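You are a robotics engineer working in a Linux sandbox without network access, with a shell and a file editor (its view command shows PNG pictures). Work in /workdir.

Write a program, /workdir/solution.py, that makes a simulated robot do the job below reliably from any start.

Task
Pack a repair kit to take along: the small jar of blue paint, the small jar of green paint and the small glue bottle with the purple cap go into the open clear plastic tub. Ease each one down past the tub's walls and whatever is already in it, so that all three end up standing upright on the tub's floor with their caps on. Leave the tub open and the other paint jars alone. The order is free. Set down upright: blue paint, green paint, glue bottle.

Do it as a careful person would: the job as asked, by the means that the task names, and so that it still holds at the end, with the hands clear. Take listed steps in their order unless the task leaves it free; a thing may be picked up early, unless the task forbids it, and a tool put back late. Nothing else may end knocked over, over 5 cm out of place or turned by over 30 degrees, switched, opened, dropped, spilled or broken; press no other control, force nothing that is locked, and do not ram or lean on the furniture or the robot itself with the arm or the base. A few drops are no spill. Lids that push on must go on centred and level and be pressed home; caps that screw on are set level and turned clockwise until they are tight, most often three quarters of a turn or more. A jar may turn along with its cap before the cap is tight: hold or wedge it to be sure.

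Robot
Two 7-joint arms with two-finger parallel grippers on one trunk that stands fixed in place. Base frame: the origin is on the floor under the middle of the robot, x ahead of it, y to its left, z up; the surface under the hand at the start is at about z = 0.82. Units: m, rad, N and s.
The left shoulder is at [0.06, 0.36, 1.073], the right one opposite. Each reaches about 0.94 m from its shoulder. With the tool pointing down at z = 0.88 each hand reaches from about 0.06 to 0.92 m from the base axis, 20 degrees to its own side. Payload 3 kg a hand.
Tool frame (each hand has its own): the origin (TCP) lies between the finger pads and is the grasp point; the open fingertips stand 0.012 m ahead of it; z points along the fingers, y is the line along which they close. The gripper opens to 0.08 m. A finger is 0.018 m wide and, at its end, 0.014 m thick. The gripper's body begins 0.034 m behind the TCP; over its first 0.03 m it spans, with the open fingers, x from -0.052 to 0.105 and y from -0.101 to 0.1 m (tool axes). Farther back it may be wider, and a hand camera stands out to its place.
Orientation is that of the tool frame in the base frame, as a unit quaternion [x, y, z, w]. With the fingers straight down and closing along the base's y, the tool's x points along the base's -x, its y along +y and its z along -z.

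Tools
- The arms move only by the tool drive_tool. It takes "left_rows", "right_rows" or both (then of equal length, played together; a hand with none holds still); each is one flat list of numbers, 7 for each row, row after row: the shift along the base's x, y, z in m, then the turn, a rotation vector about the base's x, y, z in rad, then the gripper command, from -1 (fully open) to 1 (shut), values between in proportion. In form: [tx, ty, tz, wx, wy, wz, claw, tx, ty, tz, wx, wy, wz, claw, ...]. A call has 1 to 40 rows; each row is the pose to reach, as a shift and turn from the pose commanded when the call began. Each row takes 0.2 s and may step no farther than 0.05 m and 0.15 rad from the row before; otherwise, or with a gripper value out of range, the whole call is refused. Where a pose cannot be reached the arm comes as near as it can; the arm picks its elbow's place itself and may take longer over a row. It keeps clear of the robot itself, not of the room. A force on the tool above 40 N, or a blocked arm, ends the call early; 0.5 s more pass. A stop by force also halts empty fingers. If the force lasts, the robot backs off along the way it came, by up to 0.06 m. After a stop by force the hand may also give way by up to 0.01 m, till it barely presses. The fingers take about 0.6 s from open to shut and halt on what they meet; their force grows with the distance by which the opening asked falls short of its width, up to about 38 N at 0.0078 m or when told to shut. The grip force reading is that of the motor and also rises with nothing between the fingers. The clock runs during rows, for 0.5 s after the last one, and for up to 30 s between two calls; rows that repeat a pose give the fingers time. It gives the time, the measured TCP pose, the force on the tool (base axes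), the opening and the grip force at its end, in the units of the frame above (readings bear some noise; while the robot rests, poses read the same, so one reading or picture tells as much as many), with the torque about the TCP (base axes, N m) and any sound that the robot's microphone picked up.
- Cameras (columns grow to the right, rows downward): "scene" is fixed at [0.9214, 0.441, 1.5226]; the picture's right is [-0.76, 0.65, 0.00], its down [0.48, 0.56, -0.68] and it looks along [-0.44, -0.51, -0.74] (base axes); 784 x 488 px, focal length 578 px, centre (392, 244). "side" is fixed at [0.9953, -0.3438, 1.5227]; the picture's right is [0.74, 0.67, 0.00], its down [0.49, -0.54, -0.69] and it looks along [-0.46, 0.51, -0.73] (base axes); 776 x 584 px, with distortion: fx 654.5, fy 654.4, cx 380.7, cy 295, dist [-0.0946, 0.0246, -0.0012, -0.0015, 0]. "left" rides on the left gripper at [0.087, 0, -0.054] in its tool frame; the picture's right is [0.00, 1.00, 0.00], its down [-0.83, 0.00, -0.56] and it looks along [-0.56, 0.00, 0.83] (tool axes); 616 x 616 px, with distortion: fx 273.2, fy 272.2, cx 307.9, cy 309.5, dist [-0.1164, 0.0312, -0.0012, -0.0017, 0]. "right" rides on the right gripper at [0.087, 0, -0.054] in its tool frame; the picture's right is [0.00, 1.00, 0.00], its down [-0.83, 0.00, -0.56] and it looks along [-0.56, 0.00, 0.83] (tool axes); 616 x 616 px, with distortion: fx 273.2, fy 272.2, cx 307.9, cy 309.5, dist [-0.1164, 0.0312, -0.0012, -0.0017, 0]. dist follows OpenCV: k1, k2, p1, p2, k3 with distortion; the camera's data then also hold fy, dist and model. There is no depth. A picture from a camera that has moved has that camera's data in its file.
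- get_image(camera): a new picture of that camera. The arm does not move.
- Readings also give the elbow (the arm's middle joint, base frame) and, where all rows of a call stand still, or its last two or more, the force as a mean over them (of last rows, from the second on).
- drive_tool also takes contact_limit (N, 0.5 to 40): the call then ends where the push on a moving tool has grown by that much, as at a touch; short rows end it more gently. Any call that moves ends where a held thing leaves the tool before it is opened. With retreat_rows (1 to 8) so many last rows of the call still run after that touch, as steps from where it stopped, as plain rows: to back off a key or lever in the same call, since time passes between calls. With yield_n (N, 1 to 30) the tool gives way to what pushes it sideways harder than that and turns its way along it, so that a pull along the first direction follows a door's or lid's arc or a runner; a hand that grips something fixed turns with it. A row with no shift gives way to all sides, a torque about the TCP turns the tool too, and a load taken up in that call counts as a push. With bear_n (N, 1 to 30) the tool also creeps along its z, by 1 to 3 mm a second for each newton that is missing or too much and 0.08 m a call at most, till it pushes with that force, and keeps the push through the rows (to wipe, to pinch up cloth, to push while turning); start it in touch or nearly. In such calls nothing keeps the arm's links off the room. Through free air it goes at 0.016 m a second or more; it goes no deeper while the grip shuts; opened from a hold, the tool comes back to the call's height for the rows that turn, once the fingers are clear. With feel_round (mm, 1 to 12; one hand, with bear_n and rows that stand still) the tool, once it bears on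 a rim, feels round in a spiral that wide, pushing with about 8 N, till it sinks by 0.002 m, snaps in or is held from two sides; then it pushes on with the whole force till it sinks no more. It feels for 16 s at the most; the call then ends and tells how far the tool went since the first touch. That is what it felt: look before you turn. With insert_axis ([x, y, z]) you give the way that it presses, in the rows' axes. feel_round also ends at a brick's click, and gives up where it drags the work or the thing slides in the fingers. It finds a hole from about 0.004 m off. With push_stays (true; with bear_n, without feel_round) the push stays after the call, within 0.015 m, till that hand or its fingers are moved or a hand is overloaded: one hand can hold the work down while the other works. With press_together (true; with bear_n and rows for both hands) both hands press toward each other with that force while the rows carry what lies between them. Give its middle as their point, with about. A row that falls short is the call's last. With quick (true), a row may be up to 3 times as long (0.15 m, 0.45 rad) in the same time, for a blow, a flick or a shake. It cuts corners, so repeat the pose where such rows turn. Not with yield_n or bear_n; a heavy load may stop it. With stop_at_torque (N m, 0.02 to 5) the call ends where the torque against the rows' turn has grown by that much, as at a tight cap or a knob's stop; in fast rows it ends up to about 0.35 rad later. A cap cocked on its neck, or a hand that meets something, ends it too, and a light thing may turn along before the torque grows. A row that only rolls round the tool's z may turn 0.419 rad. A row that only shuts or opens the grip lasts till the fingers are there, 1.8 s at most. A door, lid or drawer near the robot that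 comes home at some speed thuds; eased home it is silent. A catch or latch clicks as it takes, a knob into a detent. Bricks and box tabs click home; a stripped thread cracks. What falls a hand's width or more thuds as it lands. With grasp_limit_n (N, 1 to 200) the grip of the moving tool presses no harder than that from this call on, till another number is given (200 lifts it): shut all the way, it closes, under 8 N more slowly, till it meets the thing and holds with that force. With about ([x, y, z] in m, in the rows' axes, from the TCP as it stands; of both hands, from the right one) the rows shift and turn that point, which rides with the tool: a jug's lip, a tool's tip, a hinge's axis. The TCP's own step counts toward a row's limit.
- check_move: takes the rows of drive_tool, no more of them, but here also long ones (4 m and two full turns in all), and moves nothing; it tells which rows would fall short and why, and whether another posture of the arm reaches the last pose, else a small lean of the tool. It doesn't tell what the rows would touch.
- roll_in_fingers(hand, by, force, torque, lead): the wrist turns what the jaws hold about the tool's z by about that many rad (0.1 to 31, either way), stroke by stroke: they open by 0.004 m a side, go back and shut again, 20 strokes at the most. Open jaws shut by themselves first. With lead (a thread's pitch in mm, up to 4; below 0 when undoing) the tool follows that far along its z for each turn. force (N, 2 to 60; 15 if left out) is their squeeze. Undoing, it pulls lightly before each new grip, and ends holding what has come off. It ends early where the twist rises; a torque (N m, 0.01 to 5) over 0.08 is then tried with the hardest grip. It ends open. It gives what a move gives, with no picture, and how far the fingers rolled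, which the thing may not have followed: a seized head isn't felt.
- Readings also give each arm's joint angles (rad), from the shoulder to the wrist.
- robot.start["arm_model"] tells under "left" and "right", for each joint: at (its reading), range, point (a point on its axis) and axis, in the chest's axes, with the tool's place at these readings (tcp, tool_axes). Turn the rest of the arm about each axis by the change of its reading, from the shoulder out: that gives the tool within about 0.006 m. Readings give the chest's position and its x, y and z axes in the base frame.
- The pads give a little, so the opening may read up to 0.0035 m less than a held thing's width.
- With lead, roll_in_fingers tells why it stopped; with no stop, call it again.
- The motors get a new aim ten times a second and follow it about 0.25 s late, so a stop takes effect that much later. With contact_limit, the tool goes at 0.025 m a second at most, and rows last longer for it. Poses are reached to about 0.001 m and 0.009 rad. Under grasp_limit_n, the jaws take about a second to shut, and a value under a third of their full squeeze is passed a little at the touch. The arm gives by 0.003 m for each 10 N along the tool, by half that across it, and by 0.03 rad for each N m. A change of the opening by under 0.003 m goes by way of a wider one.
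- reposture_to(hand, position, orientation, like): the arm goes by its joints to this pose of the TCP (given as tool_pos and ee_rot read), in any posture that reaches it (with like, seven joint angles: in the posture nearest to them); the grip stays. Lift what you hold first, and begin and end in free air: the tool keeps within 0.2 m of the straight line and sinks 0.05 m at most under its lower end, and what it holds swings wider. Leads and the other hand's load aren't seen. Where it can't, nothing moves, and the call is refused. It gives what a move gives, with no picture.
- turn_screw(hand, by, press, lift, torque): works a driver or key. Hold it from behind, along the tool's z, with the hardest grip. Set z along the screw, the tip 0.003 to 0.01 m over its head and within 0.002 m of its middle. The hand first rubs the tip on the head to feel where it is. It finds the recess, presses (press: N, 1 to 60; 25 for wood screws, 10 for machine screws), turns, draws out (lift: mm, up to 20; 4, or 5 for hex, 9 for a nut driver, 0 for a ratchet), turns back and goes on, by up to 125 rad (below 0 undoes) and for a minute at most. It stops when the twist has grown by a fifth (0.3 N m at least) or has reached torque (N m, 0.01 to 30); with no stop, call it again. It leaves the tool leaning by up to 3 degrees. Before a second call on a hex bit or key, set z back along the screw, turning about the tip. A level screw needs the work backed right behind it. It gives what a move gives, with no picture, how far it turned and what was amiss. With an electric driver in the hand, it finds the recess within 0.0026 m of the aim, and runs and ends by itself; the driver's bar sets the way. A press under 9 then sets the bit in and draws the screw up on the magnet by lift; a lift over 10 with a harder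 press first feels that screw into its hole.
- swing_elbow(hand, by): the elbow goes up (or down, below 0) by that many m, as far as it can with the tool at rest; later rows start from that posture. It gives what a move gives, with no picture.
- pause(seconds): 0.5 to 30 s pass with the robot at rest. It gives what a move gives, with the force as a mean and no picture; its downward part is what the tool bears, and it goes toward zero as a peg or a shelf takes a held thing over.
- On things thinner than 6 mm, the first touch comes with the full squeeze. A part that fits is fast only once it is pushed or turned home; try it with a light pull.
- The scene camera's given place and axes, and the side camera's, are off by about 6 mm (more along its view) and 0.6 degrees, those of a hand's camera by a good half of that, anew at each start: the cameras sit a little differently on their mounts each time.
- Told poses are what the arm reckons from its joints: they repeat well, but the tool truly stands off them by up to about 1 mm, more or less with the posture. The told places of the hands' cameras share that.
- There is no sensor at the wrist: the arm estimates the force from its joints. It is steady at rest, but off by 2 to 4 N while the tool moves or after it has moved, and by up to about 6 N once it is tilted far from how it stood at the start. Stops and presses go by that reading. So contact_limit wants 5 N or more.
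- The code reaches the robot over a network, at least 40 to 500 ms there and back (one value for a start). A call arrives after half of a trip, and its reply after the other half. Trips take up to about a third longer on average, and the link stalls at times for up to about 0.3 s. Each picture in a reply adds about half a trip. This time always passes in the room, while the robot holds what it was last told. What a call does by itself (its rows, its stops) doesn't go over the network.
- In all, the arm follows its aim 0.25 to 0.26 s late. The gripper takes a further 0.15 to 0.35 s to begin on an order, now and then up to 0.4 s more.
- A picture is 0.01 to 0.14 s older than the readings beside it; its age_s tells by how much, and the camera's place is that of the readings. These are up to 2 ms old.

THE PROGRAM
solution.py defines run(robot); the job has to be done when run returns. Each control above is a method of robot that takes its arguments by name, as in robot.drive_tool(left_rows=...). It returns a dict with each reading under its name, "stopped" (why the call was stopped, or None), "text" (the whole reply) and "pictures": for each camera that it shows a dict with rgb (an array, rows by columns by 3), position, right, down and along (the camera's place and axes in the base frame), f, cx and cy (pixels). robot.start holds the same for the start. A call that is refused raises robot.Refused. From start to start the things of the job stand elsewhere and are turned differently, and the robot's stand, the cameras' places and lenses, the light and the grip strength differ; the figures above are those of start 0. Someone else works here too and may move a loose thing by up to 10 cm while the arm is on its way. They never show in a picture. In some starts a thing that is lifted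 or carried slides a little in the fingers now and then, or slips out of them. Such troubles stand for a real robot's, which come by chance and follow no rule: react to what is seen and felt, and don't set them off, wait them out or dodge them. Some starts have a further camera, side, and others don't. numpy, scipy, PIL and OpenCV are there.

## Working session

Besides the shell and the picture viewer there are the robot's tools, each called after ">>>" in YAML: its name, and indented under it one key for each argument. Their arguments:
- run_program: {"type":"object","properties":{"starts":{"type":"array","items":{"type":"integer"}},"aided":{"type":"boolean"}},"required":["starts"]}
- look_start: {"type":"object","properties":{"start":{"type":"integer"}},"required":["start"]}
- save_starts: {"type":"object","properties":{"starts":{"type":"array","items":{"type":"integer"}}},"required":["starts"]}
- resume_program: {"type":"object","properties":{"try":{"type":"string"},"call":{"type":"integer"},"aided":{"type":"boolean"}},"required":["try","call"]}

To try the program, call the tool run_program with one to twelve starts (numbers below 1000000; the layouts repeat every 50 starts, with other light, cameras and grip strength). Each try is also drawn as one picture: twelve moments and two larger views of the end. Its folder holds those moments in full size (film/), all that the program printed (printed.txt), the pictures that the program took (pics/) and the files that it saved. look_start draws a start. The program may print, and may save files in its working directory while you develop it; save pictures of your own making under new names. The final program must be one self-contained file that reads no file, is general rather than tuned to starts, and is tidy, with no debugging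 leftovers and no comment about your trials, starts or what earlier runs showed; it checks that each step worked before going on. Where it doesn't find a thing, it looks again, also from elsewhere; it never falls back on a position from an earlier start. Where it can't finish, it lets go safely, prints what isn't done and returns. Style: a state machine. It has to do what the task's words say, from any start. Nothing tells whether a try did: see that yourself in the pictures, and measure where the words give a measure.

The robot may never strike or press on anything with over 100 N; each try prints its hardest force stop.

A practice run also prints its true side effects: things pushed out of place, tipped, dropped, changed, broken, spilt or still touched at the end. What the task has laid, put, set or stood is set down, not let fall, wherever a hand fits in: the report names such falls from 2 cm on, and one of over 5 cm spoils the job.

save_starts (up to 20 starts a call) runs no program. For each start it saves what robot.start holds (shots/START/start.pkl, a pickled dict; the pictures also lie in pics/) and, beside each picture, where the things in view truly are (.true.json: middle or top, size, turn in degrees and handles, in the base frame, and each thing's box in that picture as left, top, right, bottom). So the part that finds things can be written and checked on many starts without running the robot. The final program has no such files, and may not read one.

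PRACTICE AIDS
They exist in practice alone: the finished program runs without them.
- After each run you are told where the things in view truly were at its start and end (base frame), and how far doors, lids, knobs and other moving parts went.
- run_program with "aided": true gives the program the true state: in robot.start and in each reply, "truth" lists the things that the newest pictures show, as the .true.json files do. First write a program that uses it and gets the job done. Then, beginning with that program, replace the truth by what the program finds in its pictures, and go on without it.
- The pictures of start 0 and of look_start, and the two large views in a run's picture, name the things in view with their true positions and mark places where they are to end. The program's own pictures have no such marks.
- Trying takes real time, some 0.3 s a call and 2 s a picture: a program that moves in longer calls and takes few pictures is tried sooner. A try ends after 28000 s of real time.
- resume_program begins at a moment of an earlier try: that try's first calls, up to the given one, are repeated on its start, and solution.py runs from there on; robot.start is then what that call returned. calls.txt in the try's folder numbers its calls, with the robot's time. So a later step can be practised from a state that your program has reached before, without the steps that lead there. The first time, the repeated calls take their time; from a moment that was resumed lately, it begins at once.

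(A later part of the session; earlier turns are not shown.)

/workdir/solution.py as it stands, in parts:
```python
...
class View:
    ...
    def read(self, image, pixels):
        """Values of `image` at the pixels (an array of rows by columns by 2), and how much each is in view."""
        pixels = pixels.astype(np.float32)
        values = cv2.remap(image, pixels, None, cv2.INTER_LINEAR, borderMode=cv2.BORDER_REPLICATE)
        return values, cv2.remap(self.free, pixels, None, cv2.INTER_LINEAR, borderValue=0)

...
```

```bash
cd /workdir && ls runs/047_start44/film | tr '\n' ' '; echo; awk '{printf "%s:%s ", $2, substr($4,1,5)}' runs/047_start44/calls.txt | cut -c1-1100; echo; python3 - <<'EOF'
import cv2,glob,numpy as np
T=[]
for s in range(40,50):
    f=sorted(glob.glob(f'/workdir/runs/047_start{s}/film/*.*g'))[-1];im=cv2.imread(f)
    b,g,r=[im[...,k].astype(float) for k in range(3)];m=((b>1.35*g+8)&(r>1.15*g+5)&(r<170)).astype(np.float32)
    y,x=np.unravel_index(cv2.GaussianBlur(m,(0,0),5).argmax(),m.shape);p=np.pad(im,((90,90),(90,90),(0,0)))
    t=cv2.resize(p[y+30:y+190,x+10:x+170],(256,256),interpolation=cv2.INTER_CUBIC);cv2.putText(t,str(s),(5,20),0,.7,(255,255,255),2);T.append(t)
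print(f,im.shape);cv2.imwrite('/workdir/ends47.png',np.vstack([np.hstack(T[:5]),np.hstack(T[5:])]))
EOF
```

```text
00_0s.png 01_12s.png 02_36s.png 03_47s.png 04_60s.png 05_78s.png 06_89s.png 07_100s.png 08_114s.png 09_132s.png 10_146s.png 11_156s.png 
1.9:drive 2.0:get_i 2.3:get_i 5.2:drive 5.4:get_i 5.7:get_i 8.6:drive 8.8:get_i 9.1:get_i 12.0:drive 12.2:get_i 12.4:get_i 15.0:drive 15.1:get_i 15.4:get_i 29.4:drive 31.8:drive 32.0:get_i 36.0:check 38.8:drive 39.0:get_i 42.2:drive 45.0:drive 47.3:drive 50.2:drive 50.3:get_i 54.0:drive 57.0:drive 58.6:drive 58.8:get_i 60.4:drive 60.5:get_i 62.1:drive 64.4:drive 64.5:get_i 69.9:drive 70.1:check 74.1:drive 74.3:get_i 77.5:drive 80.4:drive 82.6:drive 85.1:drive 85.3:get_i 88.9:drive 91.5:drive 93.0:drive 93.2:get_i 94.7:drive 94.9:get_i 96.5:drive 98.9:drive 99.1:get_i 99.9:check 102.8:drive 102.9:get_i 106.6:drive 108.9:drive 111.4:drive 114.5:drive 114.6:get_i 118.3:drive 121.6:drive 123.1:drive 124.3:drive 124.5:get_i 126.1:drive 126.2:get_i 127.9:drive 131.5:drive 135.2:drive 135.3:get_i 136.9:drive 137.1:get_i 138.7:drive 142.4:drive 146.1:drive 146.2:get_i 147.8:drive 147.9:get_i 149.5:drive 151.6:drive 151.7:get_i 156.1:drive 

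/workdir/runs/047_start49/film/11_142s.png (400, 640, 3)
```

View /workdir/ends47.png

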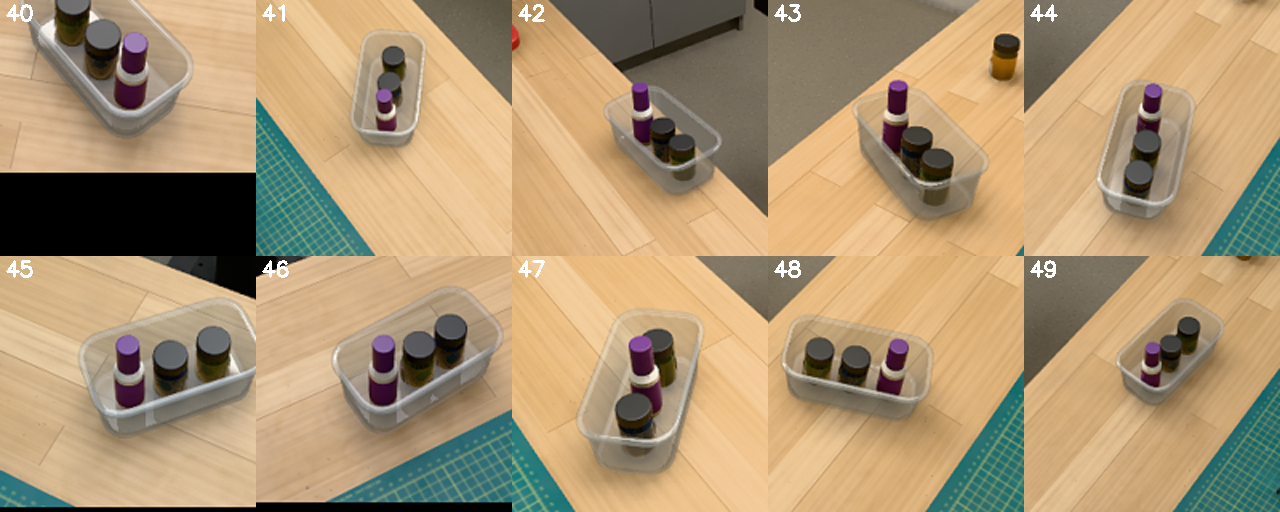

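>>> run_program:
  starts: [931,933,935,936,938,940,942,944,946,948]

```text
start 931: the program ran to its end; ended at 156 s after 71 calls; force stops 0; side effects: none; picture: runs/048_start931/film.png
truly, at the start (base frame, m): slate blue paint pot middle [0.75, 0.3, 0.845], turned -90.0 degrees; carry box top [0.653, 0.009, 0.824], turned -95.0 degrees; moss green paint pot middle [0.75, -0.08, 0.845], turned -90.0 degrees; super glue bottle middle [0.71, -0.18, 0.862], turned -90.0 degrees; super glue cap middle [0.71, -0.18, 0.892], turned -90.0 degrees; slate blue pot lid middle [0.75, 0.3, 0.868], turned -90.0 degrees; yellow ochre pot lid middle [0.71, 0.4, 0.868], turned -90.0 degrees; yellow ochre paint pot middle [0.71, 0.4, 0.845], turned -90.0 degrees; moss green pot lid middle [0.75, -0.08, 0.868], turned -90.0 degrees; storage tub middle [0.653, 0.009, 0.85], turned -95.0 degrees; lid middle [0.73, -0.45, 0.833], turned -90.0 degrees
truly, at the end (base frame, m): slate blue paint pot middle [0.652, 0.01, 0.849], turned -120.0 degrees; carry box top [0.653, 0.009, 0.824], turned -95.0 degrees; moss green paint pot middle [0.656, 0.049, 0.849], turned -30.0 degrees; super glue bottle middle [0.648, -0.033, 0.866], turned -60.0 degrees; yellow ochre pot lid middle [0.71, 0.4, 0.868], turned -90.0 degrees; yellow ochre paint pot middle [0.71, 0.4, 0.845], turned -90.0 degrees; lid middle [0.73, -0.45, 0.833], turned -90.0 degrees
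truly, parts that move: primer spray button slides from 0 (shut) to 3 (open) mm: -0 at the start, -0 to -0 on the way, -0 at the end
All three stand in the tub.

start 933: the program ran to its end; ended at 132 s after 72 calls; force stops 0; side effects: none; picture: runs/048_start933/film.png
truly, at the start (base frame, m): slate blue paint pot middle [0.75, 0.2, 0.845], turned -90.0 degrees; carry box top [0.743, -0.034, 0.824], turned 88.0 degrees; moss green paint pot middle [0.75, -0.18, 0.845], turned -90.0 degrees; super glue bottle middle [0.71, -0.28, 0.862], turned -90.0 degrees; yellow ochre pot lid middle [0.71, 0.3, 0.868], turned -90.0 degrees; slate blue pot lid middle [0.75, 0.2, 0.868], turned -90.0 degrees; yellow ochre paint pot middle [0.71, 0.3, 0.845], turned -90.0 degrees; super glue cap middle [0.71, -0.28, 0.892], turned -90.0 degrees; moss green pot lid middle [0.75, -0.18, 0.868], turned -90.0 degrees; storage tub middle [0.743, -0.034, 0.85], turned 88.0 degrees; rusty model barrier middle [0.9, 0.46, 0.829], turned -90.0 degrees; pencil middle [0.99, 0.265, 0.824], turned 2.0 degrees; lid middle [0.73, -0.55, 0.833], turned -90.0 degrees; pigment dish middle [0.9, -0.29, 0.826], turned -90.0 degrees
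truly, at the end (base frame, m): slate blue paint pot middle [0.745, 0.008, 0.849], turned -141.0 degrees; carry box top [0.743, -0.034, 0.824], turned 88.0 degrees; moss green paint pot middle [0.742, -0.033, 0.849], turned -60.0 degrees; super glue bottle middle [0.742, -0.076, 0.866], turned -50.0 degrees; lid middle [0.73, -0.55, 0.833], turned -90.0 degrees; yellow ochre pot lid middle [0.71, 0.3, 0.868], turned -90.0 degrees; yellow ochre paint pot middle [0.71, 0.3, 0.845], turned -90.0 degrees
truly, parts that move: primer spray button slides from 0 (shut) to 3 (open) mm: -0 at the start, -0 to -0 on the way, -0 at the end
All three stand in the tub.

start 935: the program ran to its end; ended at 121 s after 71 calls; force stops 0; side effects: none; picture: runs/048_start935/film.png
truly, at the start (base frame, m): slate blue paint pot middle [0.75, 0.25, 0.845], turned -90.0 degrees; carry box top [0.703, 0.099, 0.824], turned 78.0 degrees; moss green paint pot middle [0.75, -0.13, 0.845], turned -90.0 degrees; super glue bottle middle [0.71, -0.23, 0.862], turned -90.0 degrees; yellow ochre pot lid middle [0.71, 0.35, 0.868], turned -90.0 degrees; slate blue pot lid middle [0.75, 0.25, 0.868], turned -90.0 degrees; yellow ochre paint pot middle [0.71, 0.35, 0.845], turned -90.0 degrees; storage tub middle [0.703, 0.099, 0.85], turned 78.0 degrees; super glue cap middle [0.71, -0.23, 0.892], turned -90.0 degrees; moss green pot lid middle [0.75, -0.13, 0.868], turned -90.0 degrees; rusty model barrier middle [0.9, 0.51, 0.829], turned -90.0 degrees; pencil middle [0.99, 0.315, 0.824], turned 2.0 degrees
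truly, at the end (base frame, m): slate blue paint pot middle [0.703, 0.1, 0.849], turned -100.0 degrees; carry box top [0.703, 0.099, 0.824], turned 78.0 degrees; moss green paint pot middle [0.694, 0.057, 0.849], turned -30.0 degrees; super glue bottle middle [0.711, 0.139, 0.866], turned -60.0 degrees; yellow ochre pot lid middle [0.71, 0.35, 0.868], turned -90.0 degrees; lid middle [0.73, -0.5, 0.833], turned -90.0 degrees; yellow ochre paint pot middle [0.71, 0.35, 0.845], turned -90.0 degrees
All three stand in the tub.

start 936: the program ran to its end; ended at 170 s after 90 calls; force stops 0; side effects: none; picture: runs/048_start936/film.png
truly, at the start (base frame, m): slate blue paint pot middle [0.8, 0.3, 0.845], turned -90.0 degrees; carry box top [0.84, 0.123, 0.824], turned -111.0 degrees; moss green paint pot middle [0.8, -0.08, 0.845], turned -90.0 degrees; super glue bottle middle [0.76, -0.18, 0.862], turned -90.0 degrees; yellow ochre pot lid middle [0.76, 0.4, 0.868], turned -90.0 degrees; super glue cap middle [0.76, -0.18, 0.892], turned -90.0 degrees; slate blue pot lid middle [0.8, 0.3, 0.868], turned -90.0 degrees; yellow ochre paint pot middle [0.76, 0.4, 0.845], turned -90.0 degrees; moss green pot lid middle [0.8, -0.08, 0.868], turned -90.0 degrees
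truly, at the end (base frame, m): slate blue paint pot middle [0.823, 0.18, 0.849], turned -49.0 degrees; carry box top [0.809, 0.142, 0.824], turned -110.0 degrees; moss green paint pot middle [0.809, 0.143, 0.849], turned 19.0 degrees; super glue bottle middle [0.792, 0.102, 0.866], turned -80.0 degrees; yellow ochre pot lid middle [0.76, 0.4, 0.868], turned -90.0 degrees; yellow ochre paint pot middle [0.76, 0.4, 0.845], turned -90.0 degrees; lid middle [0.78, -0.45, 0.833], turned -90.0 degrees
truly, parts that move: primer spray button slides from 0 (shut) to 3 (open) mm: -0 at the start, -0 to -0 on the way, -0 at the end
All three stand in the tub.

start 938: the program ran to its end; ended at 138 s after 73 calls; force stops 0; side effects: none; picture: runs/048_start938/film.png
truly, at the start (base frame, m): slate blue paint pot middle [0.8, 0.25, 0.845], turned -90.0 degrees; carry box top [0.735, -0.015, 0.824], turned 18.0 degrees; moss green paint pot middle [0.8, -0.13, 0.845], turned -90.0 degrees; super glue bottle middle [0.76, -0.23, 0.862], turned -90.0 degrees; slate blue pot lid middle [0.8, 0.25, 0.868], turned -90.0 degrees; yellow ochre pot lid middle [0.76, 0.35, 0.868], turned -90.0 degrees; yellow ochre paint pot middle [0.76, 0.35, 0.845], turned -90.0 degrees; storage tub middle [0.735, -0.015, 0.85], turned 18.0 degrees; super glue cap middle [0.76, -0.23, 0.892], turned -90.0 degrees; moss green pot lid middle [0.8, -0.13, 0.868], turned -90.0 degrees
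truly, at the end (base frame, m): slate blue paint pot middle [0.734, -0.015, 0.849], turned -110.0 degrees; carry box top [0.735, -0.015, 0.824], turned 18.0 degrees; moss green paint pot middle [0.695, -0.027, 0.849], turned -89.0 degrees; super glue bottle middle [0.775, -0.004, 0.866], turned -70.0 degrees; yellow ochre pot lid middle [0.76, 0.35, 0.868], turned -90.0 degrees; lid middle [0.78, -0.5, 0.833], turned -90.0 degrees; yellow ochre paint pot middle [0.76, 0.35, 0.845], turned -90.0 degrees
truly, parts that move: primer spray button slides from 0 (shut) to 3 (open) mm: -0 at the start, -0 to -0 on the way, -0 at the end
All three stand in the tub.

start 940: the program ran to its end; ended at 121 s after 71 calls; force stops 0; side effects: none; picture: runs/048_start940/film.png
truly, at the start (base frame, m): slate blue paint pot middle [0.7, 0.2, 0.845], turned -90.0 degrees; carry box top [0.687, 0.061, 0.824], turned 47.0 degrees; moss green paint pot middle [0.7, -0.18, 0.845], turned -90.0 degrees; super glue bottle middle [0.66, -0.28, 0.862], turned -90.0 degrees; super glue cap middle [0.66, -0.28, 0.892], turned -90.0 degrees; slate blue pot lid middle [0.7, 0.2, 0.868], turned -90.0 degrees; yellow ochre pot lid middle [0.66, 0.3, 0.868], turned -90.0 degrees; moss green pot lid middle [0.7, -0.18, 0.868], turned -90.0 degrees; yellow ochre paint pot middle [0.66, 0.3, 0.845], turned -90.0 degrees; storage tub middle [0.687, 0.061, 0.85], turned 47.0 degrees; pigment dish middle [0.85, -0.29, 0.826], turned -90.0 degrees; lid middle [0.68, -0.55, 0.833], turned -90.0 degrees
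truly, at the end (base frame, m): slate blue paint pot middle [0.687, 0.062, 0.849], turned -90.0 degrees; carry box top [0.687, 0.061, 0.824], turned 47.0 degrees; moss green paint pot middle [0.658, 0.03, 0.849], turned -60.0 degrees; super glue bottle middle [0.715, 0.093, 0.866], turned -60.0 degrees; lid middle [0.68, -0.55, 0.833], turned -90.0 degrees; yellow ochre pot lid middle [0.66, 0.3, 0.868], turned -90.0 degrees; yellow ochre paint pot middle [0.66, 0.3, 0.845], turned -90.0 degrees
All three stand in the tub.

start 942: the program ran to its end; ended at 127 s after 72 calls; force stops 0; side effects: none; picture: runs/048_start942/film.png
truly, at the start (base frame, m): slate blue paint pot middle [0.75, 0.25, 0.845], turned -90.0 degrees; carry box top [0.639, -0.061, 0.824], turned -85.0 degrees; moss green paint pot middle [0.75, -0.13, 0.845], turned -90.0 degrees; super glue bottle middle [0.71, -0.23, 0.862], turned -90.0 degrees; super glue cap middle [0.71, -0.23, 0.892], turned -90.0 degrees; moss green pot lid middle [0.75, -0.13, 0.868], turned -90.0 degrees; slate blue pot lid middle [0.75, 0.25, 0.868], turned -90.0 degrees; storage tub middle [0.639, -0.061, 0.85], turned -85.0 degrees; yellow ochre pot lid middle [0.71, 0.35, 0.868], turned -90.0 degrees; yellow ochre paint pot middle [0.71, 0.35, 0.845], turned -90.0 degrees; lid middle [0.73, -0.5, 0.833], turned -90.0 degrees; pigment dish middle [0.9, -0.24, 0.826], turned -90.0 degrees
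truly, at the end (base frame, m): slate blue paint pot middle [0.639, -0.061, 0.849], turned -120.0 degrees; carry box top [0.639, -0.061, 0.824], turned -85.0 degrees; moss green paint pot middle [0.635, -0.021, 0.849], turned -40.0 degrees; super glue bottle middle [0.642, -0.104, 0.866], turned -49.0 degrees; yellow ochre pot lid middle [0.71, 0.35, 0.868], turned -90.0 degrees; lid middle [0.73, -0.5, 0.833], turned -90.0 degrees; yellow ochre paint pot middle [0.71, 0.35, 0.845], turned -90.0 degrees
truly, parts that move: primer spray button slides from 0 (shut) to 3 (open) mm: -0 at the start, -0 to -0 on the way, -0 at the end
All three stand in the tub.

start 944: the program ran to its end; ended at 129 s after 71 calls; force stops 0; side effects: none; picture: runs/048_start944/film.png
truly, at the start (base frame, m): slate blue paint pot middle [0.7, 0.25, 0.845], turned -90.0 degrees; carry box top [0.703, 0.022, 0.824], turned 111.0 degrees; moss green paint pot middle [0.7, -0.13, 0.845], turned -90.0 degrees; super glue bottle middle [0.66, -0.23, 0.862], turned -90.0 degrees; super glue cap middle [0.66, -0.23, 0.892], turned -90.0 degrees; slate blue pot lid middle [0.7, 0.25, 0.868], turned -90.0 degrees; yellow ochre pot lid middle [0.66, 0.35, 0.868], turned -90.0 degrees; moss green pot lid middle [0.7, -0.13, 0.868], turned -90.0 degrees; yellow ochre paint pot middle [0.66, 0.35, 0.845], turned -90.0 degrees; storage tub middle [0.703, 0.022, 0.85], turned 111.0 degrees; lid middle [0.68, -0.5, 0.833], turned -90.0 degrees; pigment dish middle [0.85, -0.24, 0.826], turned -90.0 degrees
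truly, at the end (base frame, m): slate blue paint pot middle [0.717, -0.017, 0.849], turned -150.0 degrees; carry box top [0.703, 0.022, 0.824], turned 111.0 degrees; moss green paint pot middle [0.704, 0.021, 0.849], turned -40.0 degrees; super glue bottle middle [0.687, 0.06, 0.866], turned -30.0 degrees; yellow ochre pot lid middle [0.66, 0.35, 0.868], turned -90.0 degrees; lid middle [0.68, -0.5, 0.833], turned -90.0 degrees; yellow ochre paint pot middle [0.66, 0.35, 0.845], turned -90.0 degrees; primer spray button middle [0.88, -0.535, 0.972], slid to -0.0 (shut 0.0, open 0.003)
truly, parts that move: primer spray button slides from 0 (shut) to 3 (open) mm: -0 at the start, -0 to -0 on the way, -0 at the end
All three stand in the tub.

start 946: the program ran to its end; ended at 131 s after 72 calls; force stops 0; side effects: none; picture: runs/048_start946/film.png
truly, at the start (base frame, m): slate blue paint pot middle [0.7, 0.25, 0.845], turned -90.0 degrees; carry box top [0.744, -0.01, 0.824], turned 96.0 degrees; moss green paint pot middle [0.7, -0.13, 0.845], turned -90.0 degrees; super glue bottle middle [0.66, -0.23, 0.862], turned -90.0 degrees; super glue cap middle [0.66, -0.23, 0.892], turned -90.0 degrees; slate blue pot lid middle [0.7, 0.25, 0.868], turned -90.0 degrees; yellow ochre pot lid middle [0.66, 0.35, 0.868], turned -90.0 degrees; yellow ochre paint pot middle [0.66, 0.35, 0.845], turned -90.0 degrees; moss green pot lid middle [0.7, -0.13, 0.868], turned -90.0 degrees; lid middle [0.68, -0.5, 0.833], turned -90.0 degrees; storage tub middle [0.744, -0.01, 0.85], turned 96.0 degrees
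truly, at the end (base frame, m): slate blue paint pot middle [0.741, 0.035, 0.849], turned -132.0 degrees; carry box top [0.745, -0.007, 0.824], turned 95.0 degrees; moss green paint pot middle [0.743, -0.01, 0.849], turned -60.0 degrees; super glue bottle middle [0.749, -0.051, 0.866], turned -40.0 degrees; yellow ochre pot lid middle [0.66, 0.35, 0.868], turned -90.0 degrees; lid middle [0.68, -0.5, 0.833], turned -90.0 degrees; yellow ochre paint pot middle [0.66, 0.35, 0.845], turned -90.0 degrees; primer spray button middle [0.88, -0.535, 0.972], slid to -0.0 (shut 0.0, open 0.003)
truly, parts that move: primer spray button slides from 0 (shut) to 3 (open) mm: -0 at the start, -0 to -0 on the way, -0 at the end
All three stand in the tub.

start 948: the program ran to its end; ended at 140 s after 71 calls; force stops 0; side effects: none; picture: runs/048_start948/film.png
truly, at the start (base frame, m): slate blue paint pot middle [0.8, 0.25, 0.845], turned -90.0 degrees; carry box top [0.772, 0.015, 0.824], turned 24.0 degrees; moss green paint pot middle [0.8, -0.13, 0.845], turned -90.0 degrees; super glue bottle middle [0.76, -0.23, 0.862], turned -90.0 degrees; super glue cap middle [0.76, -0.23, 0.892], turned -90.0 degrees; moss green pot lid middle [0.8, -0.13, 0.868], turned -90.0 degrees; yellow ochre pot lid middle [0.76, 0.35, 0.868], turned -90.0 degrees; slate blue pot lid middle [0.8, 0.25, 0.868], turned -90.0 degrees; yellow ochre paint pot middle [0.76, 0.35, 0.845], turned -90.0 degrees; storage tub middle [0.772, 0.015, 0.85], turned 24.0 degrees
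truly, at the end (base frame, m): slate blue paint pot middle [0.772, 0.016, 0.849], turned -110.0 degrees; carry box top [0.772, 0.015, 0.824], turned 24.0 degrees; moss green paint pot middle [0.735, -0.002, 0.849], turned -80.0 degrees; super glue bottle middle [0.81, 0.031, 0.866], turned -80.0 degrees; yellow ochre pot lid middle [0.76, 0.35, 0.868], turned -90.0 degrees; lid middle [0.78, -0.5, 0.833], turned -90.0 degrees; yellow ochre paint pot middle [0.76, 0.35, 0.845], turned -90.0 degrees
truly, parts that move: primer spray button slides from 0 (shut) to 3 (open) mm: -0 at the start, -0 to -0 on the way, -0 at the end
All three stand in the tub.
```

>>> run_program:
  starts: [1002,1007,1013,1019,1024,1029,1032,1037,1043,1049]

```text
start 1002: the program ran to its end; ended at 117 s after 71 calls; force stops 0; side effects: none; picture: runs/049_start1002/film.png
truly, at the start (base frame, m): slate blue paint pot middle [0.7, 0.25, 0.845], turned -90.0 degrees; carry box top [0.7, 0.11, 0.824], turned 63.0 degrees; moss green paint pot middle [0.7, -0.13, 0.845], turned -90.0 degrees; super glue bottle middle [0.66, -0.23, 0.862], turned -90.0 degrees; super glue cap middle [0.66, -0.23, 0.892], turned -90.0 degrees; moss green pot lid middle [0.7, -0.13, 0.868], turned -90.0 degrees; slate blue pot lid middle [0.7, 0.25, 0.868], turned -90.0 degrees; yellow ochre pot lid middle [0.66, 0.35, 0.868], turned -90.0 degrees; yellow ochre paint pot middle [0.66, 0.35, 0.845], turned -90.0 degrees; storage tub middle [0.7, 0.11, 0.85], turned 63.0 degrees; pigment dish middle [0.85, -0.24, 0.826], turned -90.0 degrees; brown paint dish middle [0.94, -0.24, 0.826], turned -90.0 degrees; red paint brush middle [0.93, -0.31, 0.825], turned 0.0 degrees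; lid middle [0.68, -0.5, 0.833], turned -90.0 degrees; pencil middle [0.94, 0.315, 0.824], turned 2.0 degrees; scouring sponge middle [0.88, -0.43, 0.836]
truly, at the end (base frame, m): slate blue paint pot middle [0.699, 0.11, 0.849], turned -80.0 degrees; carry box top [0.699, 0.11, 0.824], turned 62.0 degrees; moss green paint pot middle [0.678, 0.072, 0.849], turned -51.0 degrees; super glue bottle middle [0.717, 0.145, 0.866], turned -60.0 degrees; yellow ochre pot lid middle [0.66, 0.35, 0.868], turned -90.0 degrees; lid middle [0.68, -0.5, 0.833], turned -90.0 degrees; yellow ochre paint pot middle [0.66, 0.35, 0.845], turned -90.0 degrees; primer spray button middle [0.88, -0.535, 0.972], slid to -0.0 (shut 0.0, open 0.003)
truly, parts that move: primer spray button slides from 0 (shut) to 3 (open) mm: -0 at the start, -0 to -0 on the way, -0 at the end
All three stand in the tub.

start 1007: the program ran to its end; ended at 124 s after 72 calls; force stops 0; side effects: none; picture: runs/049_start1007/film.png
truly, at the start (base frame, m): slate blue paint pot middle [0.8, 0.25, 0.845], turned -90.0 degrees; carry box top [0.714, 0.028, 0.824], turned 25.0 degrees; moss green paint pot middle [0.8, -0.13, 0.845], turned -90.0 degrees; super glue bottle middle [0.76, -0.23, 0.862], turned -90.0 degrees; yellow ochre pot lid middle [0.76, 0.35, 0.868], turned -90.0 degrees; slate blue pot lid middle [0.8, 0.25, 0.868], turned -90.0 degrees; yellow ochre paint pot middle [0.76, 0.35, 0.845], turned -90.0 degrees; storage tub middle [0.714, 0.028, 0.85], turned 25.0 degrees; super glue cap middle [0.76, -0.23, 0.892], turned -90.0 degrees; moss green pot lid middle [0.8, -0.13, 0.868], turned -90.0 degrees
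truly, at the end (base frame, m): slate blue paint pot middle [0.751, 0.046, 0.849], turned -60.0 degrees; carry box top [0.714, 0.028, 0.824], turned 25.0 degrees; moss green paint pot middle [0.713, 0.028, 0.849], turned -36.0 degrees; super glue bottle middle [0.676, 0.007, 0.866], turned -69.0 degrees; yellow ochre pot lid middle [0.76, 0.35, 0.868], turned -90.0 degrees; lid middle [0.78, -0.5, 0.833], turned -90.0 degrees; yellow ochre paint pot middle [0.76, 0.35, 0.845], turned -90.0 degrees
truly, parts that move: primer spray button slides from 0 (shut) to 3 (open) mm: -0 at the start, -0 to -0 on the way, -0 at the end
All three stand in the tub.

start 1013: the program ran to its end; ended at 120 s after 71 calls; force stops 0; side effects: none; picture: runs/049_start1013/film.png
truly, at the start (base frame, m): slate blue paint pot middle [0.75, 0.25, 0.845], turned -90.0 degrees; carry box top [0.769, 0.095, 0.824], turned -88.0 degrees; moss green paint pot middle [0.75, -0.13, 0.845], turned -90.0 degrees; super glue bottle middle [0.71, -0.23, 0.862], turned -90.0 degrees; super glue cap middle [0.71, -0.23, 0.892], turned -90.0 degrees; moss green pot lid middle [0.75, -0.13, 0.868], turned -90.0 degrees; slate blue pot lid middle [0.75, 0.25, 0.868], turned -90.0 degrees; yellow ochre pot lid middle [0.71, 0.35, 0.868], turned -90.0 degrees; yellow ochre paint pot middle [0.71, 0.35, 0.845], turned -90.0 degrees; storage tub middle [0.769, 0.095, 0.85], turned -88.0 degrees; lid middle [0.73, -0.5, 0.833], turned -90.0 degrees; pigment dish middle [0.9, -0.24, 0.826], turned -90.0 degrees
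truly, at the end (base frame, m): slate blue paint pot middle [0.767, 0.096, 0.849], turned -100.0 degrees; carry box top [0.768, 0.096, 0.824], turned -87.0 degrees; moss green paint pot middle [0.764, 0.137, 0.849], turned -139.0 degrees; super glue bottle middle [0.769, 0.054, 0.866], turned -60.0 degrees; yellow ochre pot lid middle [0.71, 0.35, 0.868], turned -90.0 degrees; lid middle [0.73, -0.5, 0.833], turned -90.0 degrees; yellow ochre paint pot middle [0.71, 0.35, 0.845], turned -90.0 degrees
truly, parts that move: primer spray button slides from 0 (shut) to 3 (open) mm: -0 at the start, -0 to -0 on the way, -0 at the end
All three stand in the tub.

start 1019: the program ran to its end; ended at 301 s after 141 calls; force stops 0; side effects: none; picture: runs/049_start1019/film.png
truly, at the start (base frame, m): slate blue paint pot middle [0.8, 0.2, 0.845], turned -90.0 degrees; carry box top [0.759, 0.053, 0.824], turned -156.0 degrees; moss green paint pot middle [0.8, -0.18, 0.845], turned -90.0 degrees; super glue bottle middle [0.76, -0.28, 0.862], turned -90.0 degrees; yellow ochre pot lid middle [0.76, 0.3, 0.868], turned -90.0 degrees; yellow ochre paint pot middle [0.76, 0.3, 0.845], turned -90.0 degrees; slate blue pot lid middle [0.8, 0.2, 0.868], turned -90.0 degrees; super glue cap middle [0.76, -0.28, 0.892], turned -90.0 degrees; moss green pot lid middle [0.8, -0.18, 0.868], turned -90.0 degrees; storage tub middle [0.759, 0.053, 0.85], turned -156.0 degrees
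truly, at the end (base frame, m): slate blue paint pot middle [0.758, 0.055, 0.849], turned -49.0 degrees; carry box top [0.759, 0.053, 0.824], turned -156.0 degrees; moss green paint pot middle [0.718, 0.04, 0.849], turned -80.0 degrees; super glue bottle middle [0.796, 0.069, 0.866], turned -61.0 degrees; yellow ochre pot lid middle [0.76, 0.3, 0.868], turned -90.0 degrees; lid middle [0.78, -0.55, 0.833], turned -90.0 degrees; yellow ochre paint pot middle [0.76, 0.3, 0.845], turned -90.0 degrees
truly, parts that move: primer spray button slides from 0 (shut) to 3 (open) mm: -0 at the start, -0 to -0 on the way, -0 at the end
The blue paint has slipped out of the fingers.
The blue paint has slipped out of the fingers.
All three stand in the tub.

start 1024: the program ran to its end; ended at 274 s after 146 calls; force stops 0; side effects: none; picture: runs/049_start1024/film.png
truly, at the start (base frame, m): slate blue paint pot middle [0.75, 0.3, 0.845], turned -90.0 degrees; carry box top [0.654, 0.162, 0.824], turned 18.0 degrees; moss green paint pot middle [0.75, -0.08, 0.845], turned -90.0 degrees; super glue bottle middle [0.71, -0.18, 0.862], turned -90.0 degrees; super glue cap middle [0.71, -0.18, 0.892], turned -90.0 degrees; yellow ochre pot lid middle [0.71, 0.4, 0.868], turned -90.0 degrees; slate blue pot lid middle [0.75, 0.3, 0.868], turned -90.0 degrees; storage tub middle [0.654, 0.162, 0.85], turned 18.0 degrees; yellow ochre paint pot middle [0.71, 0.4, 0.845], turned -90.0 degrees; moss green pot lid middle [0.75, -0.08, 0.868], turned -90.0 degrees; lid middle [0.73, -0.45, 0.833], turned -90.0 degrees
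truly, at the end (base frame, m): slate blue paint pot middle [0.693, 0.175, 0.849], turned -70.0 degrees; carry box top [0.654, 0.162, 0.824], turned 18.0 degrees; moss green paint pot middle [0.653, 0.162, 0.849], turned -38.0 degrees; super glue bottle middle [0.612, 0.147, 0.866], turned -62.0 degrees; yellow ochre pot lid middle [0.71, 0.4, 0.868], turned -90.0 degrees; yellow ochre paint pot middle [0.71, 0.4, 0.845], turned -90.0 degrees; lid middle [0.73, -0.45, 0.833], turned -90.0 degrees; super glue cap middle [0.612, 0.147, 0.896], turned -62.0 degrees; moss green pot lid middle [0.653, 0.162, 0.872], turned -38.0 degrees; slate blue pot lid middle [0.693, 0.175, 0.872], turned -70.0 degrees; storage tub middle [0.654, 0.162, 0.85], turned 18.0 degrees
truly, parts that move: primer spray button slides from 0 (shut) to 3 (open) mm: -0 at the start, -0 to -0 on the way, -0 at the end
The green paint has slipped out of the fingers.
The green paint has slipped out of the fingers.
All three stand in the tub.

start 1029: the program ran to its end; ended at 147 s after 72 calls; force stops 0; side effects: none; picture: runs/049_start1029/film.png
truly, at the start (base frame, m): slate blue paint pot middle [0.8, 0.25, 0.845], turned -90.0 degrees; carry box top [0.798, -0.006, 0.824], turned 46.0 degrees; moss green paint pot middle [0.8, -0.13, 0.845], turned -90.0 degrees; super glue bottle middle [0.76, -0.23, 0.862], turned -90.0 degrees; super glue cap middle [0.76, -0.23, 0.892], turned -90.0 degrees; moss green pot lid middle [0.8, -0.13, 0.868], turned -90.0 degrees
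truly, at the end (base frame, m): slate blue paint pot middle [0.798, -0.005, 0.849], turned -110.0 degrees; carry box top [0.798, -0.006, 0.824], turned 46.0 degrees; moss green paint pot middle [0.768, -0.038, 0.849], turned 0.0 degrees; super glue bottle middle [0.827, 0.023, 0.866], turned -70.0 degrees; yellow ochre pot lid middle [0.76, 0.35, 0.868], turned -90.0 degrees; lid middle [0.78, -0.5, 0.833], turned -90.0 degrees; yellow ochre paint pot middle [0.76, 0.35, 0.845], turned -90.0 degrees
truly, parts that move: primer spray button slides from 0 (shut) to 3 (open) mm: -0 at the start, -0 to -0 on the way, -0 at the end
All three stand in the tub.

start 1032: the program ran to its end; ended at 357 s after 163 calls; force stops 0; side effects: none; picture: runs/049_start1032/film.png
truly, at the start (base frame, m): slate blue paint pot middle [0.7, 0.3, 0.845], turned -90.0 degrees; carry box top [0.631, 0.145, 0.824], turned -72.0 degrees; moss green paint pot middle [0.7, -0.08, 0.845], turned -90.0 degrees; super glue bottle middle [0.66, -0.18, 0.862], turned -90.0 degrees; super glue cap middle [0.66, -0.18, 0.892], turned -90.0 degrees; moss green pot lid middle [0.7, -0.08, 0.868], turned -90.0 degrees; slate blue pot lid middle [0.7, 0.3, 0.868], turned -90.0 degrees; yellow ochre pot lid middle [0.66, 0.4, 0.868], turned -90.0 degrees; yellow ochre paint pot middle [0.66, 0.4, 0.845], turned -90.0 degrees; storage tub middle [0.631, 0.145, 0.85], turned -72.0 degrees; pigment dish middle [0.85, -0.19, 0.826], turned -90.0 degrees; lid middle [0.68, -0.45, 0.833], turned -90.0 degrees
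truly, at the end (base frame, m): slate blue paint pot middle [0.618, 0.185, 0.849], turned -160.0 degrees; carry box top [0.631, 0.145, 0.824], turned -72.0 degrees; moss green paint pot middle [0.631, 0.142, 0.849], turned -20.0 degrees; super glue bottle middle [0.643, 0.105, 0.866], turned -39.0 degrees; yellow ochre pot lid middle [0.66, 0.4, 0.868], turned -90.0 degrees; yellow ochre paint pot middle [0.66, 0.4, 0.845], turned -90.0 degrees; lid middle [0.68, -0.45, 0.833], turned -90.0 degrees; slate blue pot lid middle [0.618, 0.185, 0.872], turned -160.0 degrees; moss green pot lid middle [0.631, 0.142, 0.872], turned -20.0 degrees; primer spray button middle [0.88, -0.485, 0.972], slid to -0.0 (shut 0.0, open 0.003); storage tub middle [0.631, 0.145, 0.85], turned -72.0 degrees
truly, parts that move: primer spray button slides from 0 (shut) to 3 (open) mm: -0 at the start, -0 to -0 on the way, -0 at the end
The green paint has slipped out of the fingers.
The green paint has slipped out of the fingers.
All three stand in the tub.

start 1037: the program ran to its end; ended at 274 s after 132 calls; force stops 0; side effects: none; picture: runs/049_start1037/film.png
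truly, at the start (base frame, m): slate blue paint pot middle [0.8, 0.2, 0.845], turned -90.0 degrees; carry box top [0.777, 0.038, 0.824], turned -51.0 degrees; moss green paint pot middle [0.8, -0.18, 0.845], turned -90.0 degrees; super glue bottle middle [0.76, -0.28, 0.862], turned -90.0 degrees; super glue cap middle [0.76, -0.28, 0.892], turned -90.0 degrees; moss green pot lid middle [0.8, -0.18, 0.868], turned -90.0 degrees; yellow ochre pot lid middle [0.76, 0.3, 0.868], turned -90.0 degrees; slate blue pot lid middle [0.8, 0.2, 0.868], turned -90.0 degrees; storage tub middle [0.777, 0.038, 0.85], turned -51.0 degrees; yellow ochre paint pot middle [0.76, 0.3, 0.845], turned -90.0 degrees; pigment dish middle [0.95, -0.29, 0.826], turned -90.0 degrees
truly, at the end (base frame, m): slate blue paint pot middle [0.752, 0.072, 0.849], turned -23.0 degrees; carry box top [0.777, 0.037, 0.824], turned -52.0 degrees; moss green paint pot middle [0.778, 0.037, 0.849], turned -121.0 degrees; super glue bottle middle [0.801, 0.005, 0.866], turned -110.0 degrees; yellow ochre pot lid middle [0.76, 0.3, 0.868], turned -90.0 degrees; lid middle [0.78, -0.55, 0.833], turned -90.0 degrees; yellow ochre paint pot middle [0.76, 0.3, 0.845], turned -90.0 degrees
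truly, parts that move: primer spray button slides from 0 (shut) to 3 (open) mm: -0 at the start, -0 to -0 on the way, -0 at the end
The blue paint has slipped out of the fingers.
All three stand in the tub.

start 1043: the program ran to its end; ended at 131 s after 71 calls; force stops 0; side effects: none; picture: runs/049_start1043/film.png
truly, at the start (base frame, m): slate blue paint pot middle [0.75, 0.3, 0.845], turned -90.0 degrees; carry box top [0.725, 0.164, 0.824], turned 154.0 degrees; moss green paint pot middle [0.75, -0.08, 0.845], turned -90.0 degrees; super glue bottle middle [0.71, -0.18, 0.862], turned -90.0 degrees; super glue cap middle [0.71, -0.18, 0.892], turned -90.0 degrees; moss green pot lid middle [0.75, -0.08, 0.868], turned -90.0 degrees; yellow ochre pot lid middle [0.71, 0.4, 0.868], turned -90.0 degrees; slate blue pot lid middle [0.75, 0.3, 0.868], turned -90.0 degrees; yellow ochre paint pot middle [0.71, 0.4, 0.845], turned -90.0 degrees; storage tub middle [0.725, 0.164, 0.85], turned 154.0 degrees
truly, at the end (base frame, m): slate blue paint pot middle [0.726, 0.163, 0.849], turned -70.0 degrees; carry box top [0.725, 0.164, 0.824], turned 154.0 degrees; moss green paint pot middle [0.764, 0.144, 0.849], turned -70.0 degrees; super glue bottle middle [0.686, 0.182, 0.866], turned -70.0 degrees; yellow ochre pot lid middle [0.71, 0.4, 0.868], turned -90.0 degrees; yellow ochre paint pot middle [0.71, 0.4, 0.845], turned -90.0 degrees; lid middle [0.73, -0.45, 0.833], turned -90.0 degrees; super glue cap middle [0.686, 0.182, 0.896], turned -70.0 degrees
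truly, parts that move: primer spray button slides from 0 (shut) to 3 (open) mm: -0 at the start, -0 to -0 on the way, -0 at the end
All three stand in the tub.

start 1049: the program ran to its end; ended at 141 s after 71 calls; force stops 0; side effects: none; picture: runs/049_start1049/film.png
truly, at the start (base frame, m): slate blue paint pot middle [0.7, 0.3, 0.845], turned -90.0 degrees; carry box top [0.685, 0.147, 0.824], turned -95.0 degrees; moss green paint pot middle [0.7, -0.08, 0.845], turned -90.0 degrees; super glue bottle middle [0.66, -0.18, 0.862], turned -90.0 degrees; super glue cap middle [0.66, -0.18, 0.892], turned -90.0 degrees; moss green pot lid middle [0.7, -0.08, 0.868], turned -90.0 degrees; yellow ochre pot lid middle [0.66, 0.4, 0.868], turned -90.0 degrees; slate blue pot lid middle [0.7, 0.3, 0.868], turned -90.0 degrees; yellow ochre paint pot middle [0.66, 0.4, 0.845], turned -90.0 degrees; storage tub middle [0.685, 0.147, 0.85], turned -95.0 degrees; pigment dish middle [0.85, -0.19, 0.826], turned -90.0 degrees; lid middle [0.68, -0.45, 0.833], turned -90.0 degrees; primer spray button middle [0.88, -0.485, 0.972], slid to -0.0 (shut 0.0, open 0.003); scouring sponge middle [0.88, -0.38, 0.836]; brown paint dish middle [0.94, -0.19, 0.826], turned -90.0 degrees
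truly, at the end (base frame, m): slate blue paint pot middle [0.685, 0.148, 0.849], turned -100.0 degrees; carry box top [0.686, 0.148, 0.824], turned -96.0 degrees; moss green paint pot middle [0.69, 0.192, 0.849], turned -101.0 degrees; super glue bottle middle [0.682, 0.106, 0.866], turned -60.0 degrees; yellow ochre pot lid middle [0.66, 0.4, 0.868], turned -90.0 degrees; yellow ochre paint pot middle [0.66, 0.4, 0.845], turned -90.0 degrees; lid middle [0.68, -0.45, 0.833], turned -90.0 degrees; moss green pot lid middle [0.69, 0.192, 0.872], turned -101.0 degrees
truly, parts that move: primer spray button slides from 0 (shut) to 3 (open) mm: -0 at the start, -0 to -0 on the way, -0 at the end
All three stand in the tub.
```

```bash
cd /workdir && md5sum solution.py old/solution_final.py && wc -l solution.py && python3 -c "import ast;ast.parse(open('solution.py').read());print('parses')"
```

```text
56929deb0da67fd6bb54795c49fb0e86  solution.py
56929deb0da67fd6bb54795c49fb0e86  old/solution_final.py
1897 solution.py
parses
```

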